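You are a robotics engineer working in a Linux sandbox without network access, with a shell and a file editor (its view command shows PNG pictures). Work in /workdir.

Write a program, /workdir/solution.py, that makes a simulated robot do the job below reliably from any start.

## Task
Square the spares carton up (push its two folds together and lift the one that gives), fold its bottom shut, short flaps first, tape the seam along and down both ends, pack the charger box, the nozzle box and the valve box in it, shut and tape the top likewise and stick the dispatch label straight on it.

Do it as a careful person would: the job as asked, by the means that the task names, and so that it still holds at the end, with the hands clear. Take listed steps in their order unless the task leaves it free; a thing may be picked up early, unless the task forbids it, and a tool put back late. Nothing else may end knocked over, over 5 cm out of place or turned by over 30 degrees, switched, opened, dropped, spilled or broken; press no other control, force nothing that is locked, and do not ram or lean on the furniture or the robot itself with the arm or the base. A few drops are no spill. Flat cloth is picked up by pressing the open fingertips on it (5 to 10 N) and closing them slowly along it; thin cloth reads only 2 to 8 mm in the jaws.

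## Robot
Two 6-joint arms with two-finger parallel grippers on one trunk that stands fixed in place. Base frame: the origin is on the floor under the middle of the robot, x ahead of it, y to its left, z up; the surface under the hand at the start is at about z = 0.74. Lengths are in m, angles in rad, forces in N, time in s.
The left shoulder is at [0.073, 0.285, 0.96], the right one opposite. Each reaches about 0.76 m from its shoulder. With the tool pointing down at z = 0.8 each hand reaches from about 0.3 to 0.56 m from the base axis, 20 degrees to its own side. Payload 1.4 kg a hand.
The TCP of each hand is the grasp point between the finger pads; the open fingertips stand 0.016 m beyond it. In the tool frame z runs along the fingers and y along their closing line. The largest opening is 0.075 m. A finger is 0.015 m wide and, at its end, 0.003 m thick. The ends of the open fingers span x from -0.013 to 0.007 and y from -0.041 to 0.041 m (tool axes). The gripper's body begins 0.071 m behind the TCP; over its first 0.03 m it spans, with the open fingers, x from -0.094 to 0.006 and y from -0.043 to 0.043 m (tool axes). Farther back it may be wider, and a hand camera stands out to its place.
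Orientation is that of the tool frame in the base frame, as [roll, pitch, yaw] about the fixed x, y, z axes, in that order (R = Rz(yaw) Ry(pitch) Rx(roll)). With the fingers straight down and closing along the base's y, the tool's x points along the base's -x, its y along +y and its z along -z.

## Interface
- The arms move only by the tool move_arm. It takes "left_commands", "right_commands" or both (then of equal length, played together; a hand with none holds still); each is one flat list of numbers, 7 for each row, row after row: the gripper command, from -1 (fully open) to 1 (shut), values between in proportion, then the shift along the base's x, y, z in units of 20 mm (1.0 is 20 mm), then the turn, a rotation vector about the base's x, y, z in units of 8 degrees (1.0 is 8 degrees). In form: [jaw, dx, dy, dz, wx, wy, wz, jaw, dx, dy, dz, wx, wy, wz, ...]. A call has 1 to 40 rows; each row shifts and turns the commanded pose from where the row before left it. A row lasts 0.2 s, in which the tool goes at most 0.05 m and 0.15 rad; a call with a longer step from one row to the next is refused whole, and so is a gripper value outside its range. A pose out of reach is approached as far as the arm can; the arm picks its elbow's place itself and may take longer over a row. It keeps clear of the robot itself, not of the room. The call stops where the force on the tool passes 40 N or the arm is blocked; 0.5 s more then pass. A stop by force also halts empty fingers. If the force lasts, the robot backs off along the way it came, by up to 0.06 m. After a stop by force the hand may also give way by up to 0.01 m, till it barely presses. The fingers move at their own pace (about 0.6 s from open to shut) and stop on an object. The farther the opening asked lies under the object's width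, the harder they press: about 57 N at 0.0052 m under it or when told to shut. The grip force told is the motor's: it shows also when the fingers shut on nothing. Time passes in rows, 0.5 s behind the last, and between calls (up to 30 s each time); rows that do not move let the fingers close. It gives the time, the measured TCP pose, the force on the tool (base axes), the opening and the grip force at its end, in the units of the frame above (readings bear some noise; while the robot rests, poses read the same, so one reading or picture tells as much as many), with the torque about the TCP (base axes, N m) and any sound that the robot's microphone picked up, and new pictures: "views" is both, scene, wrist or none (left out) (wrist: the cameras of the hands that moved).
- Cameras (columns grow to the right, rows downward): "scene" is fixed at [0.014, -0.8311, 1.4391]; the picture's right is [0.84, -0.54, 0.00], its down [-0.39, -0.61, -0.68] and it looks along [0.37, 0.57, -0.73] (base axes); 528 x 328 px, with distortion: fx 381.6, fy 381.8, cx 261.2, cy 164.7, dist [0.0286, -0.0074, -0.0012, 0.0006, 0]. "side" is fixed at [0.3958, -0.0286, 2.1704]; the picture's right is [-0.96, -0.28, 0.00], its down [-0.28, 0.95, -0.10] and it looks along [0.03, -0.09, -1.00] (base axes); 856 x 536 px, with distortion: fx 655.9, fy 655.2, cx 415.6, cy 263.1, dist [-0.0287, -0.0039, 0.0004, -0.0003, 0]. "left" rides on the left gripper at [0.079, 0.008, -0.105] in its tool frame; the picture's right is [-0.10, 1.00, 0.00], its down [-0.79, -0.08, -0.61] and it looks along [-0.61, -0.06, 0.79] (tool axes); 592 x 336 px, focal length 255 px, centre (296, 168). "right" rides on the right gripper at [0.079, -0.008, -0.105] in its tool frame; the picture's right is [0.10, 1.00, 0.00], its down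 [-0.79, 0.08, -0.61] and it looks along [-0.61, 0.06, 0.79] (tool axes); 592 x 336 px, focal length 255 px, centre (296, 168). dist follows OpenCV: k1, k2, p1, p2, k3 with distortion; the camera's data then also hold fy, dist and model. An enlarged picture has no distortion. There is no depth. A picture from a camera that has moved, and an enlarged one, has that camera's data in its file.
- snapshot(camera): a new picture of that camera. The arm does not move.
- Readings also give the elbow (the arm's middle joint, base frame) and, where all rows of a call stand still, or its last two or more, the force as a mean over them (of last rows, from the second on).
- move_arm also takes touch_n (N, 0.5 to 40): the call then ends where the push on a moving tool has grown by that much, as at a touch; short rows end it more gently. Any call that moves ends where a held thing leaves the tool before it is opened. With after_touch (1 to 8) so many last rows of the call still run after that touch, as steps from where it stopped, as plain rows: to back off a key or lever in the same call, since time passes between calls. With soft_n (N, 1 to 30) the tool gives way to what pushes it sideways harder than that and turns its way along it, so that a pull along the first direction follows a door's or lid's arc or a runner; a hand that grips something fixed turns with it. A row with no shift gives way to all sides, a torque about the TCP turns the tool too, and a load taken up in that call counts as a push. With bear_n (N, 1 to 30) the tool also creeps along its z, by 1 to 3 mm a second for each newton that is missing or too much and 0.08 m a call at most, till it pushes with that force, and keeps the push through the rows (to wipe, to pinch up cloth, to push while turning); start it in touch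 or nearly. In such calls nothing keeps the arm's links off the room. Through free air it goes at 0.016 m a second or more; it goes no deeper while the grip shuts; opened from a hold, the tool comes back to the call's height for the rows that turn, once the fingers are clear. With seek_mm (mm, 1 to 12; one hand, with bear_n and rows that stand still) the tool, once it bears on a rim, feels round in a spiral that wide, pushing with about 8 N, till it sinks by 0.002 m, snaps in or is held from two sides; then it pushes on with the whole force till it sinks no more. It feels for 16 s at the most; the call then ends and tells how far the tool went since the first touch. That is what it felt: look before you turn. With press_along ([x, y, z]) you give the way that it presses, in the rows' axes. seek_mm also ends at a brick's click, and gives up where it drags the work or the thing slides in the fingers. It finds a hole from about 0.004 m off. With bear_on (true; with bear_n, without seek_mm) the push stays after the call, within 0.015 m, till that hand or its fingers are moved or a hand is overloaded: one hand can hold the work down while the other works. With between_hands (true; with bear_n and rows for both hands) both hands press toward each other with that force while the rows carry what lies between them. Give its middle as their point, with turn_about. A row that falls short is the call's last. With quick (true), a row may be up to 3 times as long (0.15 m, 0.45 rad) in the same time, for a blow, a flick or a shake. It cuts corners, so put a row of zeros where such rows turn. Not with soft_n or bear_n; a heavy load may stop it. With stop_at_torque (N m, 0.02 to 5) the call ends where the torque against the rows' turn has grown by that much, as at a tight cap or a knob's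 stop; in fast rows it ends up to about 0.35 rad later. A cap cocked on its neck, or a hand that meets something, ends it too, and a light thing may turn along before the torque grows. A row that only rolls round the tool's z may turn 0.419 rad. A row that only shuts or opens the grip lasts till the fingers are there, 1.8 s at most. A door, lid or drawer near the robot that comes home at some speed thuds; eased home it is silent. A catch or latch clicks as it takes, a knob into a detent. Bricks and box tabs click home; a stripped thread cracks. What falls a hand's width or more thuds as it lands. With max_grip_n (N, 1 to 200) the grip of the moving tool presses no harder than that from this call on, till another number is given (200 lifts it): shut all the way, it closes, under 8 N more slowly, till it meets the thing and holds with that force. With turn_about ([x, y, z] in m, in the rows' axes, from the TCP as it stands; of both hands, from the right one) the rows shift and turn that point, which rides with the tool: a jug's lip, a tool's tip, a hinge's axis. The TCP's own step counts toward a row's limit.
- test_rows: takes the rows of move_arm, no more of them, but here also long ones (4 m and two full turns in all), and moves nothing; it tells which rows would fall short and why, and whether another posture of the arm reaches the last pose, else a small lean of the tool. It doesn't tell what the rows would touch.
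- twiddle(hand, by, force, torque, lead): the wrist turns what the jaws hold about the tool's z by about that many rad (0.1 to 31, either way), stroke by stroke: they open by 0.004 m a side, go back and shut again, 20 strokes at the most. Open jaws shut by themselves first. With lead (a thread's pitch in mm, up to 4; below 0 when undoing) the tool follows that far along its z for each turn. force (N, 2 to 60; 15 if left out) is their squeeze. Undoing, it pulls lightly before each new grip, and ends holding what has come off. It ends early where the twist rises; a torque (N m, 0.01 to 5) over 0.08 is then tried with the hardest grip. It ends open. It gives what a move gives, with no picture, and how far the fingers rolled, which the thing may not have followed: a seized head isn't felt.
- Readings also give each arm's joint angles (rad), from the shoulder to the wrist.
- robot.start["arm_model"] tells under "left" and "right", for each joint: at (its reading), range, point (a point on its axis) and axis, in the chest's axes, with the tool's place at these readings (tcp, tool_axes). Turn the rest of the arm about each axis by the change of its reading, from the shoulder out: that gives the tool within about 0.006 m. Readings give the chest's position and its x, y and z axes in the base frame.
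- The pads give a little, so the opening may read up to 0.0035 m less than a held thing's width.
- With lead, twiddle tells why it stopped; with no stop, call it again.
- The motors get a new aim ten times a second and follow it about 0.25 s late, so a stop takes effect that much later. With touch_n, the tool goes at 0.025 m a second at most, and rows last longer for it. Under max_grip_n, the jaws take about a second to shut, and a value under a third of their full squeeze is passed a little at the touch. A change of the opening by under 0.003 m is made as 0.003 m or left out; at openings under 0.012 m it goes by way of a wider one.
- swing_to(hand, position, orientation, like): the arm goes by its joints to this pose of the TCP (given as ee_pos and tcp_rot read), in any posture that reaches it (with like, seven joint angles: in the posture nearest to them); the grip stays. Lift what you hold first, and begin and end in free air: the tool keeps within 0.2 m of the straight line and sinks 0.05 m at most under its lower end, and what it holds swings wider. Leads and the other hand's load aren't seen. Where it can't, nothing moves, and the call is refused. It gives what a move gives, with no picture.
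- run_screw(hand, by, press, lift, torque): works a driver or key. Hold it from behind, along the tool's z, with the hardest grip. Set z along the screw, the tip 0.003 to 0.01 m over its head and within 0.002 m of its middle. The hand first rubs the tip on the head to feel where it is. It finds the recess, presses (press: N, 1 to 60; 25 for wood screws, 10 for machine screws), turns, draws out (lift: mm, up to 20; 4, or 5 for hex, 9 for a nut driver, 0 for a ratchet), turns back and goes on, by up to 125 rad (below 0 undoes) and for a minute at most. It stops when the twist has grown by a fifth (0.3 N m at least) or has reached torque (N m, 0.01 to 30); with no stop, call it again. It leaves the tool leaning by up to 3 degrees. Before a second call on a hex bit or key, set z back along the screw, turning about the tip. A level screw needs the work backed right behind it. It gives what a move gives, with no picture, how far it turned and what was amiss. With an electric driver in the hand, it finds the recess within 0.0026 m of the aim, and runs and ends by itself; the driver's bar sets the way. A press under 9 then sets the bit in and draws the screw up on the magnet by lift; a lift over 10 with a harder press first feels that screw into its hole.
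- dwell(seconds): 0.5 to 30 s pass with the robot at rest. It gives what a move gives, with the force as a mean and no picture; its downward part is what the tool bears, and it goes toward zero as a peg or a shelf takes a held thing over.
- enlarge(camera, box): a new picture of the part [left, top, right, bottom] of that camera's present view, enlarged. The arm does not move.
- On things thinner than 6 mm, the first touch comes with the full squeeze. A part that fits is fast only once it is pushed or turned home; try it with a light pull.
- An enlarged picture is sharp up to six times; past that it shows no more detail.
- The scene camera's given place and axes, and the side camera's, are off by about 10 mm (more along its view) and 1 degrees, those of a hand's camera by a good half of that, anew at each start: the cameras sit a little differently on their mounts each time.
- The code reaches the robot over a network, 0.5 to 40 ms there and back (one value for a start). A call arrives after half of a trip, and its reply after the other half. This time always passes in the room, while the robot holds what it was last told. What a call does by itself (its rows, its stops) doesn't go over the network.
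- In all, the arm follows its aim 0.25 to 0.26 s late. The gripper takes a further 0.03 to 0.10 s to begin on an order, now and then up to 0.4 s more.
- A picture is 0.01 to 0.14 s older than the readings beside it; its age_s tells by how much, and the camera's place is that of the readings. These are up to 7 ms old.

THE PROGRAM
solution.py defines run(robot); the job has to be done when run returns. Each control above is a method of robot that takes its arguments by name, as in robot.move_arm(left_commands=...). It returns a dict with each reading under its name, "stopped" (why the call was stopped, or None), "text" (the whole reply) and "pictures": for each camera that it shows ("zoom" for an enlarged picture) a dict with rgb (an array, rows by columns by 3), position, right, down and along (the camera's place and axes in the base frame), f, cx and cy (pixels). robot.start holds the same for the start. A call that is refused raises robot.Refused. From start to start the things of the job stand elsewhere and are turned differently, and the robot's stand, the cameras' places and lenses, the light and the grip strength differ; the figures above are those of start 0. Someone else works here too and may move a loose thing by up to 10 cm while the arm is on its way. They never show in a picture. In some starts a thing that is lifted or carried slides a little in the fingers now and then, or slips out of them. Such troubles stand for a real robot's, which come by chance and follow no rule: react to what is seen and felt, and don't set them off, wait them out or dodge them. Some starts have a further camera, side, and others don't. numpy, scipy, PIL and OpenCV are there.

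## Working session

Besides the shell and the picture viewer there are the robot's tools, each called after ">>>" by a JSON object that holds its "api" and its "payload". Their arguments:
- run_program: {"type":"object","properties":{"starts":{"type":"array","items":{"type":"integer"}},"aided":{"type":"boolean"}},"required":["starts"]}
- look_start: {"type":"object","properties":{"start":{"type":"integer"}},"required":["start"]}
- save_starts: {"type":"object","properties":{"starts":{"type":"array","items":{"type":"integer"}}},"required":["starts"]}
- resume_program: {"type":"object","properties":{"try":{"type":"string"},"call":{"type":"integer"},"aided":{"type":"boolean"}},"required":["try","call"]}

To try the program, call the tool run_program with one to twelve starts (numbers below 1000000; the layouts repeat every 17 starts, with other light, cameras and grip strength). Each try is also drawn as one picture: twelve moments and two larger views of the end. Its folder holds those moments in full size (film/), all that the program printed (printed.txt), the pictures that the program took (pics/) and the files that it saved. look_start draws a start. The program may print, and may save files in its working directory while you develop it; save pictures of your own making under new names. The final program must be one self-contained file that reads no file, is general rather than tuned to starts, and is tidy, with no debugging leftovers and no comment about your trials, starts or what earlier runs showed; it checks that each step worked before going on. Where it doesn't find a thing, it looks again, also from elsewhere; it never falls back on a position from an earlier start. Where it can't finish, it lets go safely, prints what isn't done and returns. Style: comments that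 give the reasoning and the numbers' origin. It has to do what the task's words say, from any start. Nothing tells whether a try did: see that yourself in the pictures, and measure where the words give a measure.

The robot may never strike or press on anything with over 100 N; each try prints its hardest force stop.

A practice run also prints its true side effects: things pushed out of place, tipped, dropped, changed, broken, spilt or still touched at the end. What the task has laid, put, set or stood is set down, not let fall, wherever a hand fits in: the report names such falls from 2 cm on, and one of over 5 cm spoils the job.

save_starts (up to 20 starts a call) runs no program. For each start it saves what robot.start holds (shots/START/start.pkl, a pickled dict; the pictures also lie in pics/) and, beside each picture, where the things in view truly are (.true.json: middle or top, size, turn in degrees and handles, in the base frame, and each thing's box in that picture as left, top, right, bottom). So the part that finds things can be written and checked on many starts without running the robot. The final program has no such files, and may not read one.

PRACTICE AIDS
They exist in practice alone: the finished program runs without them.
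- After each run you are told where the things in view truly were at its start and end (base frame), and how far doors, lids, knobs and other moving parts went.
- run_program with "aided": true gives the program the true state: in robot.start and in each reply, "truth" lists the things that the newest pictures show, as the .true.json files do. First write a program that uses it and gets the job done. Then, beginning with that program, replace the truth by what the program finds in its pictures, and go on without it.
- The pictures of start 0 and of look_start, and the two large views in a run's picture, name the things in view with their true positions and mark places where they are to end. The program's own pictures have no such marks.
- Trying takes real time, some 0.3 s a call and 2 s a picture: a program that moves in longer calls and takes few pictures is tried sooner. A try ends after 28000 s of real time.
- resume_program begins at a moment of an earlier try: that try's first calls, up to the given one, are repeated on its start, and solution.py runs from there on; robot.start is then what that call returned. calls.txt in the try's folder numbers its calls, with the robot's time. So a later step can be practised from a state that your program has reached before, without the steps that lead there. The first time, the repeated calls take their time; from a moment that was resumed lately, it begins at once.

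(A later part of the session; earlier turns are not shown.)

```bash
cd /workdir; cat src/c_vision.py src/d_things.py
```

```text
# ---------------------------------------------------------------------------------------------
# Seeing: models made of convex parts are laid over the pictures, and fitted by their outlines
# ---------------------------------------------------------------------------------------------

FIXED_SPREAD = np.repeat([0.012, 0.018], 3)     # a fixed camera is off by about 10 mm and 1 degree
# Hue (degrees), saturation and brightness of each paint. Glare pales a colour but keeps its hue.
PAINTS = {"card": ((23, 52), (0.17, 2), 0.10), "table": ((95, 182), (0.10, 2), 0.05),
          "blue": ((209, 245), (0.24, 2), 0.20), "orange": ((6, 27), (0.30, 2), 0.20),
          "red": ((-25, 12), (0.28, 2), 0.15), "roll": ((22, 46), (0.36, 2), 0.12),
          "white": ((-999, 999), (-1, 0.19), 0.50)}


def ramp(value, at, width):
    return np.clip((value - at) / width + 0.5, 0, 1)


def sample(image, uv, outside=0.0):
    return map_coordinates(image, [uv[..., 1], uv[..., 0]], order=1, cval=outside)


class View:
    """One picture (without distortion), and the posture that the robot had in it."""

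    def __init__(self, camera, picture, arms, errors):
        self.camera, self.arms, self.errors = camera, arms, errors
        self.rgb = np.asarray(picture["rgb"], np.uint8)
        self.size = np.array(self.rgb.shape[1::-1])
        self.f, self.middle = picture["f"], vec(picture["cx"], picture["cy"])
        self.postures = {name: (arm.q, arm.width) for name, arm in arms.items()}
        self.place = np.array(picture["position"], float)
        self.axes = Rotation.from_matrix(np.column_stack([picture[k] for k in ("right", "down", "along")])).as_matrix()
        if camera in arms:      # a hand's camera is kept in tool axes
            p, R = arms[camera].chain(arms[camera].q)[:2]
            self.place, self.axes = (self.place - p) @ R, R.T @ self.axes
        self.maps = {}

    def pose(self, error=None):
        e = self.errors[self.camera] if error is None else error
        place, axes = self.place + e[-6:-3], matrix(e[-3:]) @ self.axes
        if self.camera in self.arms:
            p, R, _ = self.arms[self.camera].true(self.postures[self.camera][0], e)
            return p + R @ place, R @ axes
        return place, axes

    def project(self, points, pose=None):
        place, axes = pose or self.pose()
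        local = (points - place) @ axes
        return self.middle + self.f * local[..., :2] / np.maximum(local[..., 2:], 1e-3)

    def paint(self, name):
        """How much each pixel looks like this paint, 0 to 1; "thing" is all that is not table."""
        if name == "thing":
            return 1 - self.paint("table")
        if name not in self.maps:
            hue, saturation, value = cv2.split(cv2.cvtColor(cv2.GaussianBlur(self.rgb / np.float32(255), (0, 0), 0.7), cv2.COLOR_RGB2HSV))
            hue = (hue + 60) % 360 - 60
            (h0, h1), (s0, s1), v0 = PAINTS[name]
            self.maps[name] = (ramp(hue, h0, 6) * ramp(hue, h1, -6) * ramp(saturation, s0, 0.08)
                               * ramp(saturation, s1, -0.08) * ramp(value, v0, 0.08))
        return self.maps[name]

    def sees(self, points, border=4):
        """Which points lie in the picture with no part of the robot in front of them."""
        place, axes = pose = self.pose()
        if "robot" not in self.maps:
            u, v = np.meshgrid(*[np.arange(2, n + 4, 4) for n in self.size])
            rays = unit(np.dstack([(np.dstack([u, v]) - self.middle) / self.f, np.ones(u.shape)]) @ axes.T)
            spheres = np.vstack([self.arms[name].spheres(q, width, False) for name, (q, width) in self.postures.items()]
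                                + [beads((-0.04, 0, 0.75), (-0.04, 0, 1.5), 0.05, 0.05, 14)])
            depth = np.full(u.shape, 9.0)
            for centre, radius in zip(spheres[:, :3] - place, spheres[:, 3] + 0.002):
                if norm(centre) > radius + 0.03:    # nearer than that is the camera's own stalk
                    depth[rays @ centre > np.sqrt(centre @ centre - radius ** 2)] = norm(centre) - radius
            if self.camera in self.arms:            # the rail of the fingers crosses the bottom of a hand's picture
                depth[(v > 252) & (np.abs(u - self.middle[0]) < 200)] = 0
            self.maps["robot"] = depth
        uv = self.project(points, pose)
        cell = (np.clip(uv, 0, self.size - 1) // 4).astype(int)
        return ((uv > border) & (uv < self.size - 1 - border)).all(-1) & (self.maps["robot"][cell[..., 1], cell[..., 0]] > norm(points - place))

    def outline(self, parts):
        """Points along the visible outlines of parts [(corners, paint)], about 7 pixels apart.
        Each is a mix of two corners (a row of weights), with its outward direction and its paint."""
        place, _ = pose = self.pose()
        corners = np.vstack([c for c, _ in parts])
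        cones, weights, normals, paints, first = [], [], [], [], 0
        for points, paint in parts:
            # The faces of the hull of a part and the camera that meet at the camera graze the part's outline.
            hull = ConvexHull(np.vstack([points, place]), qhull_options="QJ")
            grazing = (hull.simplices == len(points)).any(1)
            cones.append((hull.equations[grazing, :3], paint))
            for (i, j, _), normal in zip(np.sort(hull.simplices[grazing]), cones[-1][0]):
                count = min(int(self.f * norm(unit(points[i] - place) - unit(points[j] - place)) / 7 + 0.5), 30)
                mix = np.zeros((count, len(corners)))
                mix[:, first + i] = (np.arange(count) + 0.5) / max(count, 1)
                mix[:, first + j] = 1 - mix[:, first + i]
                weights += [mix]
                normals += [normal] * count
                paints += [paint] * count
            first += len(points)
        weights, normals, paints = np.vstack(weights), np.reshape(normals, (-1, 3)), np.array(paints, str)
        points = weights @ corners
        keep = self.sees(points)
        for pixels in (1.5, 4):     # no other part of the same paint may lie just outside
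            rays = unit(points - place) + normals * pixels / self.f
            for planes, paint in cones:
                keep &= ~((rays @ planes.T < 0).all(1) & (paints == paint))
        return weights[keep], normals[keep], paints[keep]

    def edges(self, uv, outward, paints, reach):
        """Seek the end of the paint within reach pixels of each point; gives how far out it lies, and whether it was found."""
        span = int(reach.max(initial=0)) + 4
        steps = np.arange(-span, span + 1)
        line = uv[:, None] + steps[:, None] * outward[:, None]
        amount = np.zeros(line.shape[:2])
        for paint in set(paints):
            amount[paints == paint] = sample(self.paint(paint), line[paints == paint], np.nan)
        inside = (amount[:, :-6] + amount[:, 1:-5] + amount[:, 2:-4]) / 3
        outside = (amount[:, 4:-2] + amount[:, 5:-1] + amount[:, 6:]) / 3
        drop, far = np.nan_to_num(inside - outside), np.abs(steps[3:-3]) / reach[:, None]
        best = np.argmax(np.where(far <= 1, drop - 0.3 * far, -9), 1)
        found, offset = drop[np.arange(len(uv)), best] > 0.5, steps[3:-3][best].astype(float)
        # Finer than a pixel: the colour's share of the inside colour, summed across the edge.
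        for _ in range(2):
            line = uv[:, None] + (offset[:, None] + np.arange(-2.5, 2.6, 0.5))[..., None] * outward[:, None]
            colour = np.stack([sample(self.rgb[..., k].astype(np.float32), line) for k in range(3)], -1)
            colour = colour - 0.8 * colour.mean(-1, keepdims=True)      # shadows hug edges, so brightness counts little
            colour = colour - colour[:, -2:].mean(1, keepdims=True)
            step = colour[:, :2].mean(1, keepdims=True)
            share = np.clip((colour * step).sum(-1) / ((step ** 2).sum(-1) + 1), 0, 1)
            offset += np.clip(share[:, 2:-2].sum(1) * 0.5 - 1.75, -1, 1)
        return offset, found


class Fit(dict):
    """Fitted values by name. support is the share of the visible outline that lies on an edge, count the
    number of points that do, and doubt the spread that is left of each value."""
    support, count, doubt = 0.0, 0, None


def fit(views, model, guess, spread, reaches=(0.02, 0.012, 0.006, 0.004, 0.003)):
    """Fit the values named in spread so that the outlines of model(values) lie on edges in all views.
    A camera's name among them stands for that camera's errors. Each round seeks edges within its reach (m)."""
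    sizes = [np.size(s) for s in spread.values()]
    names, scale = np.repeat(list(spread), sizes), np.hstack(list(spread.values()))

    def unpack(x):
        changes = np.split(x * scale, np.cumsum(sizes)[:-1])
        return Fit(guess, **{k: guess[k] + d.reshape(np.shape(guess[k])) for k, d in zip(spread, changes)})

    def corners(values):
        return np.vstack([c for c, _ in model(values)])

    cameras = {view.camera for view in views}
    x, information = np.zeros(len(scale)), np.eye(len(scale))
    for reach in reaches:
        values = unpack(x)
        parts, now = model(values), corners(values)
        nudged = [unpack(x + 0.01 * e) for e in np.eye(len(x))]
        moved = [None if name in cameras else corners(v) for name, v in zip(names, nudged)]
        rows, misses, ranges, seen = [np.zeros((0, len(x)))], [[]], [[]], 0
        for view in views:
            if view.camera in spread:
                view.errors[view.camera][:] = values[view.camera]
            pose = view.pose()
            weights, normals, paints = view.outline(parts)
            uv, outward = view.project(weights @ now, pose), unit((normals @ pose[1])[:, :2])
            pixels = np.clip(reach * view.f / norm(weights @ now - pose[0]), 2.5, 50)
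            offset, found = view.edges(uv, outward, paints, pixels)
            weights, outward, uv, seen = weights[found], outward[found], uv[found], seen + len(found)
            row = np.zeros((len(uv), len(x)))
            for i, name in enumerate(names):
                if name == view.camera:
                    row[:, i] = ((view.project(weights @ now, view.pose(nudged[i][name])) - uv) * outward).sum(1) / 0.01
                elif name not in cameras:
                    row[:, i] = ((view.project(weights @ moved[i], pose) - uv) * outward).sum(1) / 0.01
            rows.append(row), misses.append(offset[found]), ranges.append(pixels[found])
        J, miss, slack = np.vstack(rows), np.hstack(misses), np.hstack(ranges) / 4
        step = np.zeros(len(x))
        for widen in (4, 2, 1, 1):
            # Points far off count less. Neighbours share their errors, so one counts as 3 pixels unsure.
            weight = 1 / (9 + slack ** 2) / (1 + ((miss - J @ step) / (slack * widen)) ** 2)
            information = J.T @ (J * weight[:, None]) + np.eye(len(x))
            step = np.linalg.solve(information, J.T @ (miss * weight) - x)
        x = x + step
    result = unpack(x)
    result.count = int((np.abs(miss - J @ step) < np.maximum(2 * slack, 1.5)).sum())
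    result.support = result.count / max(seen, 1)
    result.doubt = dict(zip(names, np.sqrt(np.diag(np.linalg.inv(information))) * scale))
    for camera in cameras & set(spread):
        views[0].errors[camera][:] = result[camera]
    return result


def search(views, model, guess, span, twist, step=0.012):
    """The x, y and yaw within span and twist of guess at which the model's paint best fills its outline and ends there."""
    parts, middle = model(guess), vec(guess["x"], guess["y"], 0)
    shifts = np.stack(np.meshgrid(*[np.arange(-span, span + 1e-6, step)] * 2, [0]), -1).reshape(-1, 1, 3)
    turns = np.arange(-twist, twist + 1, 5)
    scores = np.zeros((len(turns), len(shifts)))
    for view in views:
        weights, normals, paints = (a[::2] for a in view.outline(parts))
        points, pose = weights @ np.vstack([c for c, _ in parts]) - middle, view.pose()
        for i, angle in enumerate(turns):
            for out in vec(-2, -0.8, 0.8, 2) * step:
                uv = view.project(middle + shifts + (points + out * normals) @ turn(Z, angle).T, pose)
                for paint in set(paints):
                    scores[i] -= np.sign(out) * sample(view.paint(paint), uv[:, paints == paint], 0.3).sum(1) / len(points)
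    i, j = np.unravel_index(scores.argmax(), scores.shape)
    return dict(guess, x=guess["x"] + shifts[j, 0, 0], y=guess["y"] + shifts[j, 0, 1], yaw=guess["yaw"] + turns[i])


CELL = 0.004
PLAN = np.stack(np.meshgrid(np.arange(0.05, 0.95, CELL), np.arange(-0.95, 0.6, CELL), indexing="ij"), -1)


def plan_view(views, paint, height):
    """A map of the table from above: how much of the paint the views show on a level plane, and how many see each cell."""
    points = np.dstack([PLAN, np.full(PLAN.shape[:2], height)])
    total, count = np.zeros((2,) + PLAN.shape[:2])
    for view in views:
        # Grazing views smear tall things far across the plane.
        seen = view.sees(points) & (unit(points - view.pose()[0])[..., 2] < -0.4)
        total[seen] += sample(view.paint(paint), view.project(points[seen]))
        count += seen
    return total / np.maximum(count, 1), count


def rectangles(views, paint, height, size, rim=0.012, allowed=True, wanted=3):
    """The best places [(score, x, y, yaw)] for a level rectangle of this paint, with none of it on a rim round it."""
    amount, count = plan_view(views, paint, height)
    evidence = np.float32((2 * amount - 1) * (count > 0))
    reach = int((norm(size) / 2 + 1.5 * rim) / CELL)
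    offsets = np.stack(np.meshgrid(*[np.arange(-reach, reach + 1) * CELL] * 2, indexing="ij"), -1)
    yaws, scores = np.arange(-180, 0, 6), []
    for yaw in yaws:
        beyond = (np.abs(offsets @ turn(Z, yaw)[:2, :2]) - np.divide(size, 2)).max(-1)
        inner, outer = beyond < 0, (beyond >= 0) & (beyond < rim)
        scores.append(cv2.filter2D(evidence, -1, np.float32(0.6 * inner / inner.sum() - 0.4 * outer / outer.sum()), borderType=cv2.BORDER_CONSTANT))
    best, which = np.where(allowed, np.max(scores, 0), -1), np.argmax(scores, 0)
    found = []
    for _ in range(wanted):
        cell = np.unravel_index(best.argmax(), best.shape)
        found.append((best[cell], *PLAN[cell], yaws[which[cell]]))
        best[norm(PLAN - PLAN[cell]) < min(size)] = -1
    return found


# ---------------------------------------------------------------------------------------------
# The things of the job, with their sizes as measured
# ---------------------------------------------------------------------------------------------

LENGTH, WIDTH, BOARD, FLAP = 0.24, 0.17, 0.0035, 0.087      # inside length and width of the carton
SHORT_WALL, LONG_WALL = 0.093, 0.101                        # the long flaps hinge one board higher
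FLAPS = ("left end", "right end", "near", "far")                 # two short flaps, then two long ones


class Carton:
    """The carton from its values: x, y, yaw, shear (the angle at its left fold) and the upper flaps' angles.

    u runs along its length to the robot's right, w across it away from the robot. It may be "lying" on a
    long wall with the bottom flaps toward the robot, or stand on "flaps", or on its "base" when that is shut.
    Own axes: u, across, and along the tube toward the upper flaps. Flaps stand at 0 and are shut at 90."""

    def __init__(self, values):
        self.values = values
        self.yaw, self.shear, self.rests = values["yaw"], values["shear"], values["rests"]
        self.u = heading(self.yaw)
        self.w = np.cross(Z, self.u)
        if self.rests == "lying":
            self.axes, height = np.column_stack([self.u, Z, -self.w]), BOARD + WIDTH / 2 * sin(self.shear)
        else:
            self.axes, height = np.column_stack([self.u, self.w, Z]), LONG_WALL / 2 + (FLAP if self.rests == "flaps" else BOARD / 2)
        self.centre = vec(values["x"], values["y"], TABLE + height)
        self.top = self.centre + Z * (LONG_WALL + BOARD) / 2        # the middle of the shut top

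    def wall(self, name):
        """A wall's middle, its direction along, its inward normal, its length and its height."""
        u, v, n = self.axes.T
        slant = u * cos(self.shear) + v * sin(self.shear)
        sign = -1 if name in FLAPS[::2] else 1
        if name in FLAPS[:2]:
            inward = -sign * np.cross(slant, n)
            return self.centre + sign * u * LENGTH / 2 - inward * BOARD / 2, slant, inward, WIDTH, SHORT_WALL
        return self.centre + sign * (slant * WIDTH / 2 + v * BOARD / 2), u, -sign * v, LENGTH, LONG_WALL

    def flap(self, name, angle=None, end=1):
        """A flap's hinge, its direction from the hinge to its edge, and the normal along which it is folded."""
        middle, _, inward, _, height = self.wall(name)
        n, a = self.axes[:, 2] * end, self.values[name] if angle is None else angle
        return middle + n * height / 2, n * cos(a) + inward * sin(a), inward * cos(a) - n * sin(a)

    def blocks(self):
        blocks = []
        for name in FLAPS:
            middle, along, inward, length, height = self.wall(name)
            blocks.append(Block(middle, np.column_stack([along, self.axes[:, 2], inward]), (length, height, BOARD)))
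            for end, angle in ((1, None), (-1, 90 if self.rests == "base" else 0)):
                hinge, out, normal = self.flap(name, angle, end)
                blocks.append(Block(hinge + out * FLAP / 2, np.column_stack([along, out, normal]), (length - 0.004, FLAP, BOARD)))
        return blocks


def carton_model(values):
    return [(block.corners(), "card") for block in Carton(values).blocks()]


def flat_carton(x, y, yaw):
    return dict(dict.fromkeys(FLAPS, 0.0), x=x, y=y, yaw=yaw, shear=2.2, rests="lying")


def placed(values, offset, size):
    """A block that stands on the table, offset (along, across) from the place in values."""
    axes = turn(Z, values["yaw"])
    return Block(vec(values["x"], values["y"], values.get("floor", TABLE) + size[2] / 2) + axes @ vec(*offset, 0), axes, size)


def top_face(block):
    return block.corners()[1::2]


BOXES = {"charger box": ((0.105, 0.055, 0.040), "blue"), "nozzle box": ((0.085, 0.045, 0.032), "orange"),
         "valve box": ((0.070, 0.050, 0.036), "white")}
LABEL, FEEDER, FEEDER_BACK = (0.114, 0.076), (0.118, 0.120, 0.075), 0.026   # the label's yaw points from its barcode to the feeder's back
LEAFLET = vec(0.193, 0.42, 0.265)                                           # a tent, its yaw from its front to its back


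def box_model(values):
    size, paint = BOXES[values["name"]]
    block = placed(values, (0, 0), size)
    # A white box's sides look dark in the shade, so only its top counts as white.
    return [(block.corners(), "thing"), (top_face(block) if paint == "white" else block.corners(), paint)]


def feeder_model(values):
    return [(placed(values, (FEEDER_BACK, 0), FEEDER).corners(), "thing"), (top_face(placed(values, (0, 0), (*LABEL, FEEDER[2]))), "white"),
            (top_face(placed(values, (0, 0), (*LABEL, FEEDER[2]))), "thing")]


def leaflet_front(values):
    depth, width, height = LEAFLET
    axes = turn(Z, values["yaw"]) @ turn(Y, np.degrees(np.arctan2(depth / 2, height)))
    return Block(placed(values, (-depth / 4, 0), LEAFLET).centre, axes, (0.002, width, np.hypot(depth / 2, height)))


def leaflet_model(values):
    return [(leaflet_front(values).corners(), "white")]


# The tape gun's own axes: forward along the handle, toward the side that leads when taping, and along the roll.
# It lies on the table with the third pointing down.
HANDLE = Block((-0.095, 0.0175, 0), np.eye(3), (0.126, 0.022, 0.027))
ROLL, ROLL_RADIUS, HUB_RADIUS, GUN_HALF = vec(0.031, -0.007, 0), 0.054, 0.036, 0.029
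ROLLER, ROLLER_RADIUS = vec(0.136, 0.053, 0), 0.012
CIRCLE = np.array([heading(a) for a in range(0, 360, 15)])
GUN_SPHERES = np.vstack([beads((-0.148, 0.0175, 0), (-0.04, 0.0175, 0), 0.017, 0.017, 7),
                         [[*(ROLL + 0.03 * c + Z * z), 0.025] for c in CIRCLE[::3] for z in (-0.006, 0.006)],
                         beads(ROLLER - Z * 0.018, ROLLER + Z * 0.018, 0.012, 0.012, 3),
                         beads((0.11, 0.035, -0.015), (0.11, 0.035, 0.015), 0.015, 0.015, 2), [[-0.04, -0.022, 0.018, 0.016]]])


def gun_parts(origin, axes, hub=True):
    """The handle, the roll, and the hub that shows on one face of the roll."""
    parts = [(HANDLE.corners(), "red"), (np.vstack([ROLL + ROLL_RADIUS * CIRCLE + Z * z for z in (-0.025, 0.025)]), "roll")]
    parts += [(ROLL + HUB_RADIUS * CIRCLE - Z * 0.025, "red")] * hub
    return [(origin + corners @ axes.T, paint) for corners, paint in parts]


def lying_gun(values):
    return vec(values["x"], values["y"], TABLE + GUN_HALF), frame(-Z, heading(values["yaw"]))


def gun_model(values):
    return gun_parts(*lying_gun(values))


MODELS = dict(dict.fromkeys(BOXES, box_model), feeder=feeder_model, leaflet=leaflet_model, gun=gun_model, carton=carton_model)


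def obstacle(name, values):
    """The blocks that the arms have to keep clear of."""
    if name == "carton":
        return Carton(values).blocks()
    if name == "leaflet":
        return [leaflet_front(values), placed(values, (LEAFLET[0] / 4, 0), LEAFLET * vec(0.5, 1, 1))]
    if name == "feeder":
        return [placed(values, (FEEDER_BACK, 0), FEEDER), Block(vec(values["x"], values["y"], TABLE + FEEDER[2]), turn(Z, values["yaw"]), (*LABEL, 0.002))]
    if name == "gun":
        return [placed(values, (-0.095, -0.0175), (0.126, 0.024, 0.045)), placed(values, (0.02, 0.007), (0.135, 0.11, 0.058)),
                placed(values, (0.115, -0.04), (0.07, 0.05, 0.058))]
    return [placed(values, (0, 0), BOXES[name][0])]
```

```bash
cd /workdir; cat src/e_look.py; cat dev/h.py dev/off.py dev/fake.py; cat dev/l; cat solution.py
```

```text
# ---------------------------------------------------------------------------------------------
# Keeping track of the bench
# ---------------------------------------------------------------------------------------------

PARKED = vec(-0.3, -1.0, 2.2, 1.3, 1.57, 0)     # drawn back over its own mount, out of the fixed cameras' way
POLE = Block((-0.04, 0, 1.1), np.eye(3), (0.16, 0.16, 0.9))
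# Till the bench has been seen, the arms stay above anything low on it, and off its far part where tall things stand.
UNSEEN = [Block((0.5, 0, TABLE), np.eye(3), (0.6, 2, 0.2)), Block((0.9, 0, 0.8), np.eye(3), (0.72, 2, 0.6))]
NEAR_SPREAD = dict(x=0.02, y=0.02, yaw=8)


class Bench:
    """The robot, its cameras, and where everything is believed to be."""

    def __init__(self, robot):
        self.rig = Rig(robot)
        self.arms = self.rig.arms
        pictures = robot.start["pictures"]
        self.errors = {name: self.arms[name].error if name in HANDS else np.zeros(6) for name in pictures}
        self.first = {name: View(name, picture, self.arms, self.errors) for name, picture in pictures.items()}
        self.things, self.unseen = {}, UNSEEN
        self.table_edge = None

    def blocks(self, *without):
        return [POLE] + self.unseen + [b for name, values in self.things.items() if name not in without for b in obstacle(name, values)]

    def travel(self, hand, goal, *without, **options):
        self.rig.travel(hand, goal, self.blocks(*without), **options)

    def park(self, *hands):
        for hand in hands:
            if norm(self.arms[hand].aim - PARKED) > 0.1:
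                self.travel(hand, PARKED)

    def comfort(self, hand, ways, *touched):
        """How well a hand can take all these waypoints: 1 with 0.3 rad and 15 mm to spare, below 0 not at all."""
        arm = self.arms[hand]
        q, spare = map(np.array, zip(*map(arm.joints, ways)))
        ease = arm.ease(q, spare).min() / 0.3
        if ease < -0.3:
            return ease - 3
        near = [b for name in touched for b in obstacle(name, self.things[name])]
        return min(1, ease, self.rig.clearance(hand, q, self.blocks(*touched), ways[0].jaw, near).min() / 0.015)

    def choose(self, hand, make, options, *touched):
        """Of the options (each with its cost first), the one whose waypoints make(*option) suit the arm best."""
        best, best_score = None, -np.inf
        for cost, *option in sorted(options, key=lambda o: o[0]):
            if 1 - cost <= best_score:
                break
            score = self.comfort(hand, make(*option), *touched) - cost
            if score > best_score:
                best, best_score = option, score
        return best

    def snap(self, hand):
        """A picture from a hand's camera. It is older than its readings, so the arm has to be at rest."""
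        for _ in range(3):
            before = self.arms[hand].q
            picture = self.rig.call("snapshot", camera=hand)["pictures"][hand]
            if np.abs(self.arms[hand].q - before).max() < 0.002:
                break
            self.rig.call("dwell", seconds=0.5)
        return View(hand, picture, self.arms, self.errors)

    def zooms(self, point, radius):
        """Enlarged pictures round a point, from each fixed camera that has it in view."""
        views = []
        for name, view in self.first.items():
            uv = view.project(point)
            if name not in HANDS and ((uv > 0) & (uv < view.size)).all():
                half = min(view.f * radius / norm(point - view.place) / view.size[1], 0.5) * view.size
                uv = np.clip(uv, half, view.size - half)
                reply = self.rig.call("enlarge", camera=name, box=[int(v) for v in (*(uv - half), *(uv + half))])
                views.append(View(name, reply["pictures"]["zoom"], self.arms, self.errors))
        return views

    def vantages(self, hand, target, distances, heights=(45, 60, 78)):
        """Free postures in which the hand's camera has the target in the upper part of its picture, above the fingers."""
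        arm, camera = self.arms[hand], self.first[hand]
        postures = []
        for distance in distances:
            for height in heights:
                for around in range(0, 360, 20):
                    sight = heading(around) * cos(height) - Z * sin(height)
                    for roll in range(-90, 91, 30):
                        R = frame(sight, heading(around - 90)) @ turn(Z, roll) @ turn(X, -8) @ camera.axes.T
                        q, spare = arm.joints(Way(target - sight * distance - R @ camera.place, R))
                        if arm.ease(q, spare) > 0.1 and abs(q[0]) < 1.5:
                            postures.append(q)
        postures = np.reshape(postures, (-1, 6))
        postures = postures[self.rig.clearance(hand, postures, self.blocks()) > 0.035]
        if not len(postures):
            raise Trouble(f"the {hand} hand finds no place to look from")
        return postures

    def look(self, hand, target, distance=0.3, count=1, heights=(45, 60, 78)):
        """Pictures of the target from count places: the handiest one, and then others well apart from it."""
        arm = self.arms[hand]
        postures = self.vantages(hand, target, (distance, distance * 1.25), heights)
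        p, R, _ = arm.true(postures)
        sights = unit(target - p - R @ self.first[hand].place)
        views, cost = [], np.zeros(len(postures))
        for _ in range(count):
            best = np.argmin(cost + norm(postures - arm.aim))
            self.travel(hand, postures[best])
            views.append(self.snap(hand))
            cost += 8 * np.maximum(0, 0.6 - norm(sights - sights[best]))
        return views

    def find_flat(self, views):
        """The flat carton: a tan rectangle whose upper layer has its slots 35 mm from the middle, toward the left fold."""
        size = (LENGTH + WIDTH, LONG_WALL + 2 * FLAP)
        score, x, y, yaw = rectangles(views, "card", TABLE + 0.008, size, 0.03, wanted=1)[0]
        return flat_carton(x, y, yaw) if score > 0.35 else None

    def slots_first(self, views, values):
        """The flat carton's values, turned by half a turn if its slots lie on the other side."""
        carton, dark = Carton(values), []
        for along in (-0.035, 0.035):
            points = carton.centre + Z * 0.006 + np.outer(np.r_[-0.12:-0.06:8j, 0.06:0.12:8j], carton.w) + carton.u * along
            lines = points[:, None] + np.linspace(-0.012, 0.012, 25)[:, None] * carton.u
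            shades = np.vstack([sample(np.float32(v.rgb[..., 0]), v.project(lines[v.sees(points)])) for v in views])
            dark.append(np.mean(1 - shades.min(1) / (np.median(shades, axis=1) + 1)))
        return dict(values, yaw=wrap(values["yaw"] + 180 * (dark[1] > dark[0])))

    def calibrate(self):
        """Find the errors of both arms and all cameras, with the flat carton as the target."""
        self.park(*HANDS)
        middle = vec(0.45, -0.2, TABLE)
        views = self.zooms(middle, 1.0)
        carton = self.find_flat(views) or self.find_flat(views + self.look("right", middle, 0.4, 3))
        if not carton:
            raise Trouble("the flat carton was not found")
        middle = Carton(carton).centre
        self.park(*HANDS)
        views = self.zooms(middle, 0.3)
        for hand in HANDS[::-1]:
            # Twelve postures as unlike as can be show each joint's error to about 2 mm at the fingers.
            postures = self.vantages(hand, middle, (0.28, 0.36, 0.44), (38, 50, 65, 80))
            chosen = [postures[np.argmin(norm(postures - self.arms[hand].aim))]]
            while len(chosen) < 12:
                chosen.append(postures[np.argmax(np.min([norm((postures - q) * vec(2, 1.5, 1, 1, 1, 0.7)) for q in chosen], 0))])
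            while chosen:
                self.travel(hand, chosen.pop(np.argmin(norm(chosen - self.arms[hand].aim))))
                views.append(self.snap(hand))
            self.park(hand)
        spread = dict(x=0.03, y=0.03, yaw=6, **{v.camera: ERROR_SPREAD if v.camera in HANDS else FIXED_SPREAD for v in views})
        for reaches in ((0.05, 0.04, 0.025, 0.012), (0.05, 0.025, 0.012, 0.006, 0.004, 0.003)):
            carton = fit(views, carton_model, dict(carton, **{name: 0 * e for name, e in self.errors.items()}), spread, reaches)
            support, carton = carton.support, self.slots_first(views, flat_carton(carton["x"], carton["y"], carton["yaw"]))
        return (carton, views) if support > 0.7 else (None, views)

    def candidates(self, name, views):
        """Rough places at which a thing may be, from maps of its paint."""
        if name == "leaflet":
            return [search(views[::4], leaflet_model, dict(x=0.8, y=-0.2, yaw=0), 0.22, 35, 0.02)]
        if name == "gun":
            found = rectangles(views, "red", TABLE + 0.038, (0.126, 0.028), wanted=2)
            return [dict(zip("xy", vec(x, y, 0) - frame(-Z, heading(a)) @ HANDLE.centre), yaw=a)
                    for _, x, y, yaw in found for a in (yaw, yaw + 180)]
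        if name == "feeder":
            found = rectangles(views, "white", TABLE + FEEDER[2], LABEL, wanted=4)
            return [dict(x=x, y=y, yaw=a) for _, x, y, yaw in found for a in (yaw, yaw + 180)]
        size, paint = BOXES[name]
        found = rectangles(views, paint, TABLE + size[2], size[:2], allowed=self.clear_of(name), wanted=4)
        return [dict(name=name, x=x, y=y, yaw=a) for _, x, y, yaw in found for a in (yaw, yaw + 90)]

    def clear_of(self, name):
        """The cells of the map that lie over the table and under no other thing."""
        points = np.dstack([PLAN, np.full(PLAN.shape[:2], TABLE + 0.07), np.zeros(PLAN.shape[:2])])
        gaps = [b.gap(points) for other in ("leaflet", "feeder", "gun") if other != name and other in self.things
                for b in obstacle(other, self.things[other])]
        return (np.min(gaps + [PLAN[..., 0] - self.table_edge], 0) > 0.015)

    def find(self, name, views):
        """Find a thing anywhere in these views; None if nothing fits well."""
        fits = [fit(views, MODELS[name], guess, NEAR_SPREAD) for guess in self.candidates(name, views)]
        best = max(fits, key=lambda f: f.support * min(f.count, 150))
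        return best if best.support > 0.35 and best.count > 25 else None

    def survey(self):
        """Calibrate, then find the table's edge and everything on the table."""
        for _ in range(3):      # a poor fit means that the carton was moved meanwhile
            carton, views = self.calibrate()
            if carton:
                break
        else:
            raise Trouble("the cameras could not be calibrated")
        self.things["carton"] = carton
        for view in views:
            view.maps.pop("robot", None)
        middle = Carton(carton).centre
        views = views[::2] + self.zooms(middle, 1.0)
        green = plan_view(views, "table", TABLE)[0] > 0.6
        self.table_edge = np.percentile(PLAN[green.argmax(0), 0, 0][green.sum(0) > 25], 20)
        for hand, names, spots in (("right", ("leaflet", "gun"), [(0.45, -0.6), (0.65, -0.3)]),
                                   ("left", ("feeder", *BOXES), [(0.35, 0.12), (0.55, 0.15)])):
            for count in (1, 3):
                missing = [name for name in names if name not in self.things]
                if missing:
                    views += [v for spot in spots for v in self.look(hand, vec(*spot, TABLE), 0.36, count)]
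                for name in missing:
                    found = self.find(name, views)
                    if found:
                        self.things[name] = found
            self.park(hand)
        missing = [name for name in MODELS if name not in self.things]
        if missing:
            raise Trouble("not found: " + ", ".join(missing))
        self.unseen = []

"""dev harness: builds src/*.py into the module job, logs, pickles"""
import os
os.environ.setdefault('OPENBLAS_NUM_THREADS','1'); os.environ.setdefault('OMP_NUM_THREADS','1')
import sys,glob,pickle,time,types,json,traceback
SRC=''.join(open(f).read() for f in sorted(glob.glob('/workdir/src/*.py')))
INRUN='/runs/' in os.getcwd()
path=os.path.abspath('job_src.txt') if INRUN else '/tmp/job_src.py'
open(path,'w').write(SRC)
job=types.ModuleType('job'); sys.modules['job']=job; exec(compile(SRC,path,'exec'),job.__dict__)
from job import *
cv2.setNumThreads(1)
np.set_printoptions(precision=3,suppress=True,linewidth=220)
def things(r): return {t['name'].replace('spares carton','c'):t for t in r.get('truth') or []}
class Dev:
    """wraps the robot: counts calls, keeps the truth, logs"""
    def __init__(s,robot,n=0):
        s.robot=robot; s.start=robot.start; s.Refused=robot.Refused; s.n=n; s.T=things(robot.start); s.fresh=set(s.T); s.t=robot.start.get('time_s',0); s.f=open('log.txt','w'); s.views=[]; s.last=robot.start
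    def log(s,*a): print(f'[{s.n} {s.t:.0f}s]',*a,file=s.f); s.f.flush()
    def __getattr__(s,name):
        def call(**k):
            r=getattr(s.robot,name)(**k); s.n+=1; s.t=r.get('time_s',s.t); s.last=r
            if name in('snapshot','enlarge'): t=things(r); s.T.update(t); s.fresh=set(t)
            x=[l for l in r['text'].split('\n') if l.lower().startswith(('heard','sound'))]
            if x or r.get('stopped'): s.log('  ',x,r.get('stopped') or '')
            return r
        return call
def dump(b,name):
    r=b.rig.robot; b.rig.robot=None
    try: pickle.dump((b,r.n,r.T),open(name,'wb'))
    finally: b.rig.robot=r
def restore(robot,name):
    b,n,T=pickle.load(open(name,'rb')); d=Dev(robot,n); d.T=dict(T,**d.T); b.rig.robot=d; b.rig.read(robot.start); return b,d
def truecarton(T):
    t=T.get('c')
    return t and (*t['centre'],t['yaw'],t['tilt'])
def compare(b,T):
    o=[]
    for n,tn,dy,per in(('gun','red tape gun',0,360),('feeder','dispatch label',90,360),('leaflet','carton leaflet',90,360),('charger box',0,0,180),('nozzle box',0,0,180),('valve box',0,90,180)):
        t=T.get(tn or n); v=b.things.get(n)
        if t and v: o.append('%s %d,%d,%.0f(%.2f %d)'%(n[:3],(v['x']-t['centre'][0])*1e3,(v['y']-t['centre'][1])*1e3,wrap(v['yaw']-t['yaw']-dy,per),getattr(v,'support',0),getattr(v,'count',0)))
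        elif not v: o.append(n[:3]+' MISSING')
    return ' '.join(o)
"""offline helpers on the saved views of run 039"""
from h import *
STARTS=(0,1,3,5,7,8,9,10,12,13,14,16)
def load(s):
    T,d=pickle.load(open(f'/workdir/runs/039_start{s}/data.pkl','rb'))
    arms={n:Arm(n) for n in HANDS}; err={n:a.error for n,a in arms.items()}; err.update(scene=np.zeros(6),side=np.zeros(6)); V=[]
    for x in d:
        T.update(x['T'])
        if x['tag']=='plain': continue
        for n in HANDS: arms[n].q=x['q'][n]
        v=View(x['cam'],x['pic'],arms,err); v.tag=x['tag']; V.append(v)
    t=T['c left wall']; ax=-unit(vec(*t['axis'][:2],0)); u=np.cross(ax,Z); c=np.array(t['centre'])+u*.12
    return T,V,arms,err,(c[0],c[1],bearing(u))
def draw(v,parts,scale=1):
    im=cv2.resize(v.rgb[:,:,::-1],None,fx=scale,fy=scale,interpolation=cv2.INTER_CUBIC)
    if parts:
        w,o,p=v.outline(parts); uv=v.project(w@np.vstack([c for c,_ in parts])); o=unit((o@v.pose()[1])[:,:2]); off,f=v.edges(uv,o,p,np.full(len(uv),3.))
        for a,b,c in zip(uv,off,f): cv2.circle(im,tuple(np.round(((a+.5)*scale-.5)*4).astype(int)),4,(255,0,255) if not c else (0,255,255) if abs(b)<1.5 else (0,0,255),-1,cv2.LINE_AA,2)
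    return im
def sheet(ims,cols=3,w=528,name='/workdir/pics/a.png'):
    ims=[cv2.resize(i,(w,int(w*.6)),interpolation=cv2.INTER_AREA) for i in ims]
    while len(ims)%cols: ims.append(ims[0]*0)
    cv2.imwrite(name,np.vstack([np.hstack(ims[i:i+cols]) for i in range(0,len(ims),cols)]))
"""fake robot: follows commands exactly, for dry runs"""
from h import *
class Fake:
    class Refused(Exception): pass
    def __init__(s,n=10):
        s.start=pickle.load(open(f'/workdir/shots/{n}/start.pkl','rb')); s.r=dict(s.start); s.t=0
        tr={}
        for f in glob.glob(f'/workdir/shots/{n}/pics/*.true.json'):
            d=json.load(open(f)); d=d.get('things',d) if isinstance(d,dict) else d
            for t in d: tr[t['name']]=t
        s.start['truth']=list(tr.values())
    def move_arm(s,**k):
        for h in HANDS:
            if h+'_commands' in k:
                p=np.array(s.r[h+'_ee_pos']); R=Rotation.from_euler('xyz',s.r[h+'_tcp_rot']).as_matrix(); rows=np.reshape(k[h+'_commands'],(-1,7)); assert len(rows)<=40
                for r in rows: p=p+r[1:4]*.02; R=matrix(r[4:]*np.radians(8))@R
                s.r[h+'_ee_pos']=p; s.r[h+'_tcp_rot']=Rotation.from_matrix(R).as_euler('xyz'); s.r[h+'_gripper_width']=(1-r[0])/2*OPEN
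        s.t+=len(rows)*.2+.5
        return dict(s.r,stopped=None,text='')
    def snapshot(s,camera): return dict(s.r,text='')
    def enlarge(s,camera,box): return dict(s.r,text='',pictures={'zoom':s.start['pictures'][camera]})
#!/bin/bash
d=$(ls -d /workdir/runs/* | tail -1); python3 /workdir/dev/sheet.py $d ${1:-2}; cut -c1-${2:-260} $d/log.txt
import sys; sys.path.insert(0,'/workdir/dev')
from h import *
def run(robot):
    d=Dev(robot); b=Bench(d); V=[]
    init=View.__init__
    def keep(s,*a): init(s,*a); V.append(s)
    View.__init__=keep
    try: b.survey()
    except Trouble as e: d.log('TROUBLE',e)
    for v in V: v.maps={}
    pickle.dump((b.things,b.errors,b.table_edge,V,d.T),open('views.pkl','wb')); dump(b,f'state_{d.n}.pkl')
    d.log(compare(b,d.T),b.table_edge,time.process_time()); c=Carton(b.things['carton']); d.log(c.centre,c.yaw,truecarton(d.T))
    def spot(h,dx,dyaw,R,F,up=0):
        return tip_at(vec(*c.centre[:2],TABLE+.007+up)+dx+heading(c.yaw+dyaw)*(-.12 if h=='left' else .10),R,0,-Z*F)
    dx=vec(.43,-.25,0)-c.centre*vec(1,1,0); dx*=min(1,.04/norm(dx)); dyaw=np.clip(-78-c.yaw,-15,15); R={}
    for h in HANDS:
        a0=bearing(c.centre-b.arms[h].mount)
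        R[h],=b.choose(h,lambda R:[spot(h,0,0,R,0),spot(h,dx,dyaw,R,0)],[(t/100+abs(a)/300+abs(r)/300,pointing(a0+a,t,r)) for a in(-60,-30,0,30) for t in(0,15,30,45) for r in(-45,0,45)],'carton')
        b.travel(h,spot(h,0,0,R[h],0,.04))
    g=b.rig
    for F in (4,8):
        g.move(**{h:spot(h,0,0,R[h],0,.012) for h in HANDS}); g.trim(*HANDS); d.log([b.arms[h].miss() for h in HANDS])
        g.move(speed=.03,wait=.4,**{h:[spot(h,0,0,R[h],0),spot(h,0,0,R[h],F)] for h in HANDS}); d.log('press',[(b.arms[h].miss(),b.arms[h].felt()) for h in HANDS])
        g.move(speed=.04,wait=.4,**{h:spot(h,dx,dyaw,R[h],F) for h in HANDS}); d.log('drag',[(b.arms[h].miss(),b.arms[h].felt()) for h in HANDS])
        g.move(**{h:spot(h,dx,dyaw,R[h],0,.04) for h in HANDS}); W=b.zooms(c.centre,.3); f=fit(W,carton_model,b.things['carton'],dict(x=.03,y=.03,yaw=10),(.05,.03,.02,.01,.005,.003))
        d.log('want',dx,dyaw,'got',Carton(f).centre-c.centre,f['yaw']-c.yaw,f.support,truecarton(d.T)); b.things['carton']=f; c=Carton(f); dx=-dx; dyaw=-dyaw
```

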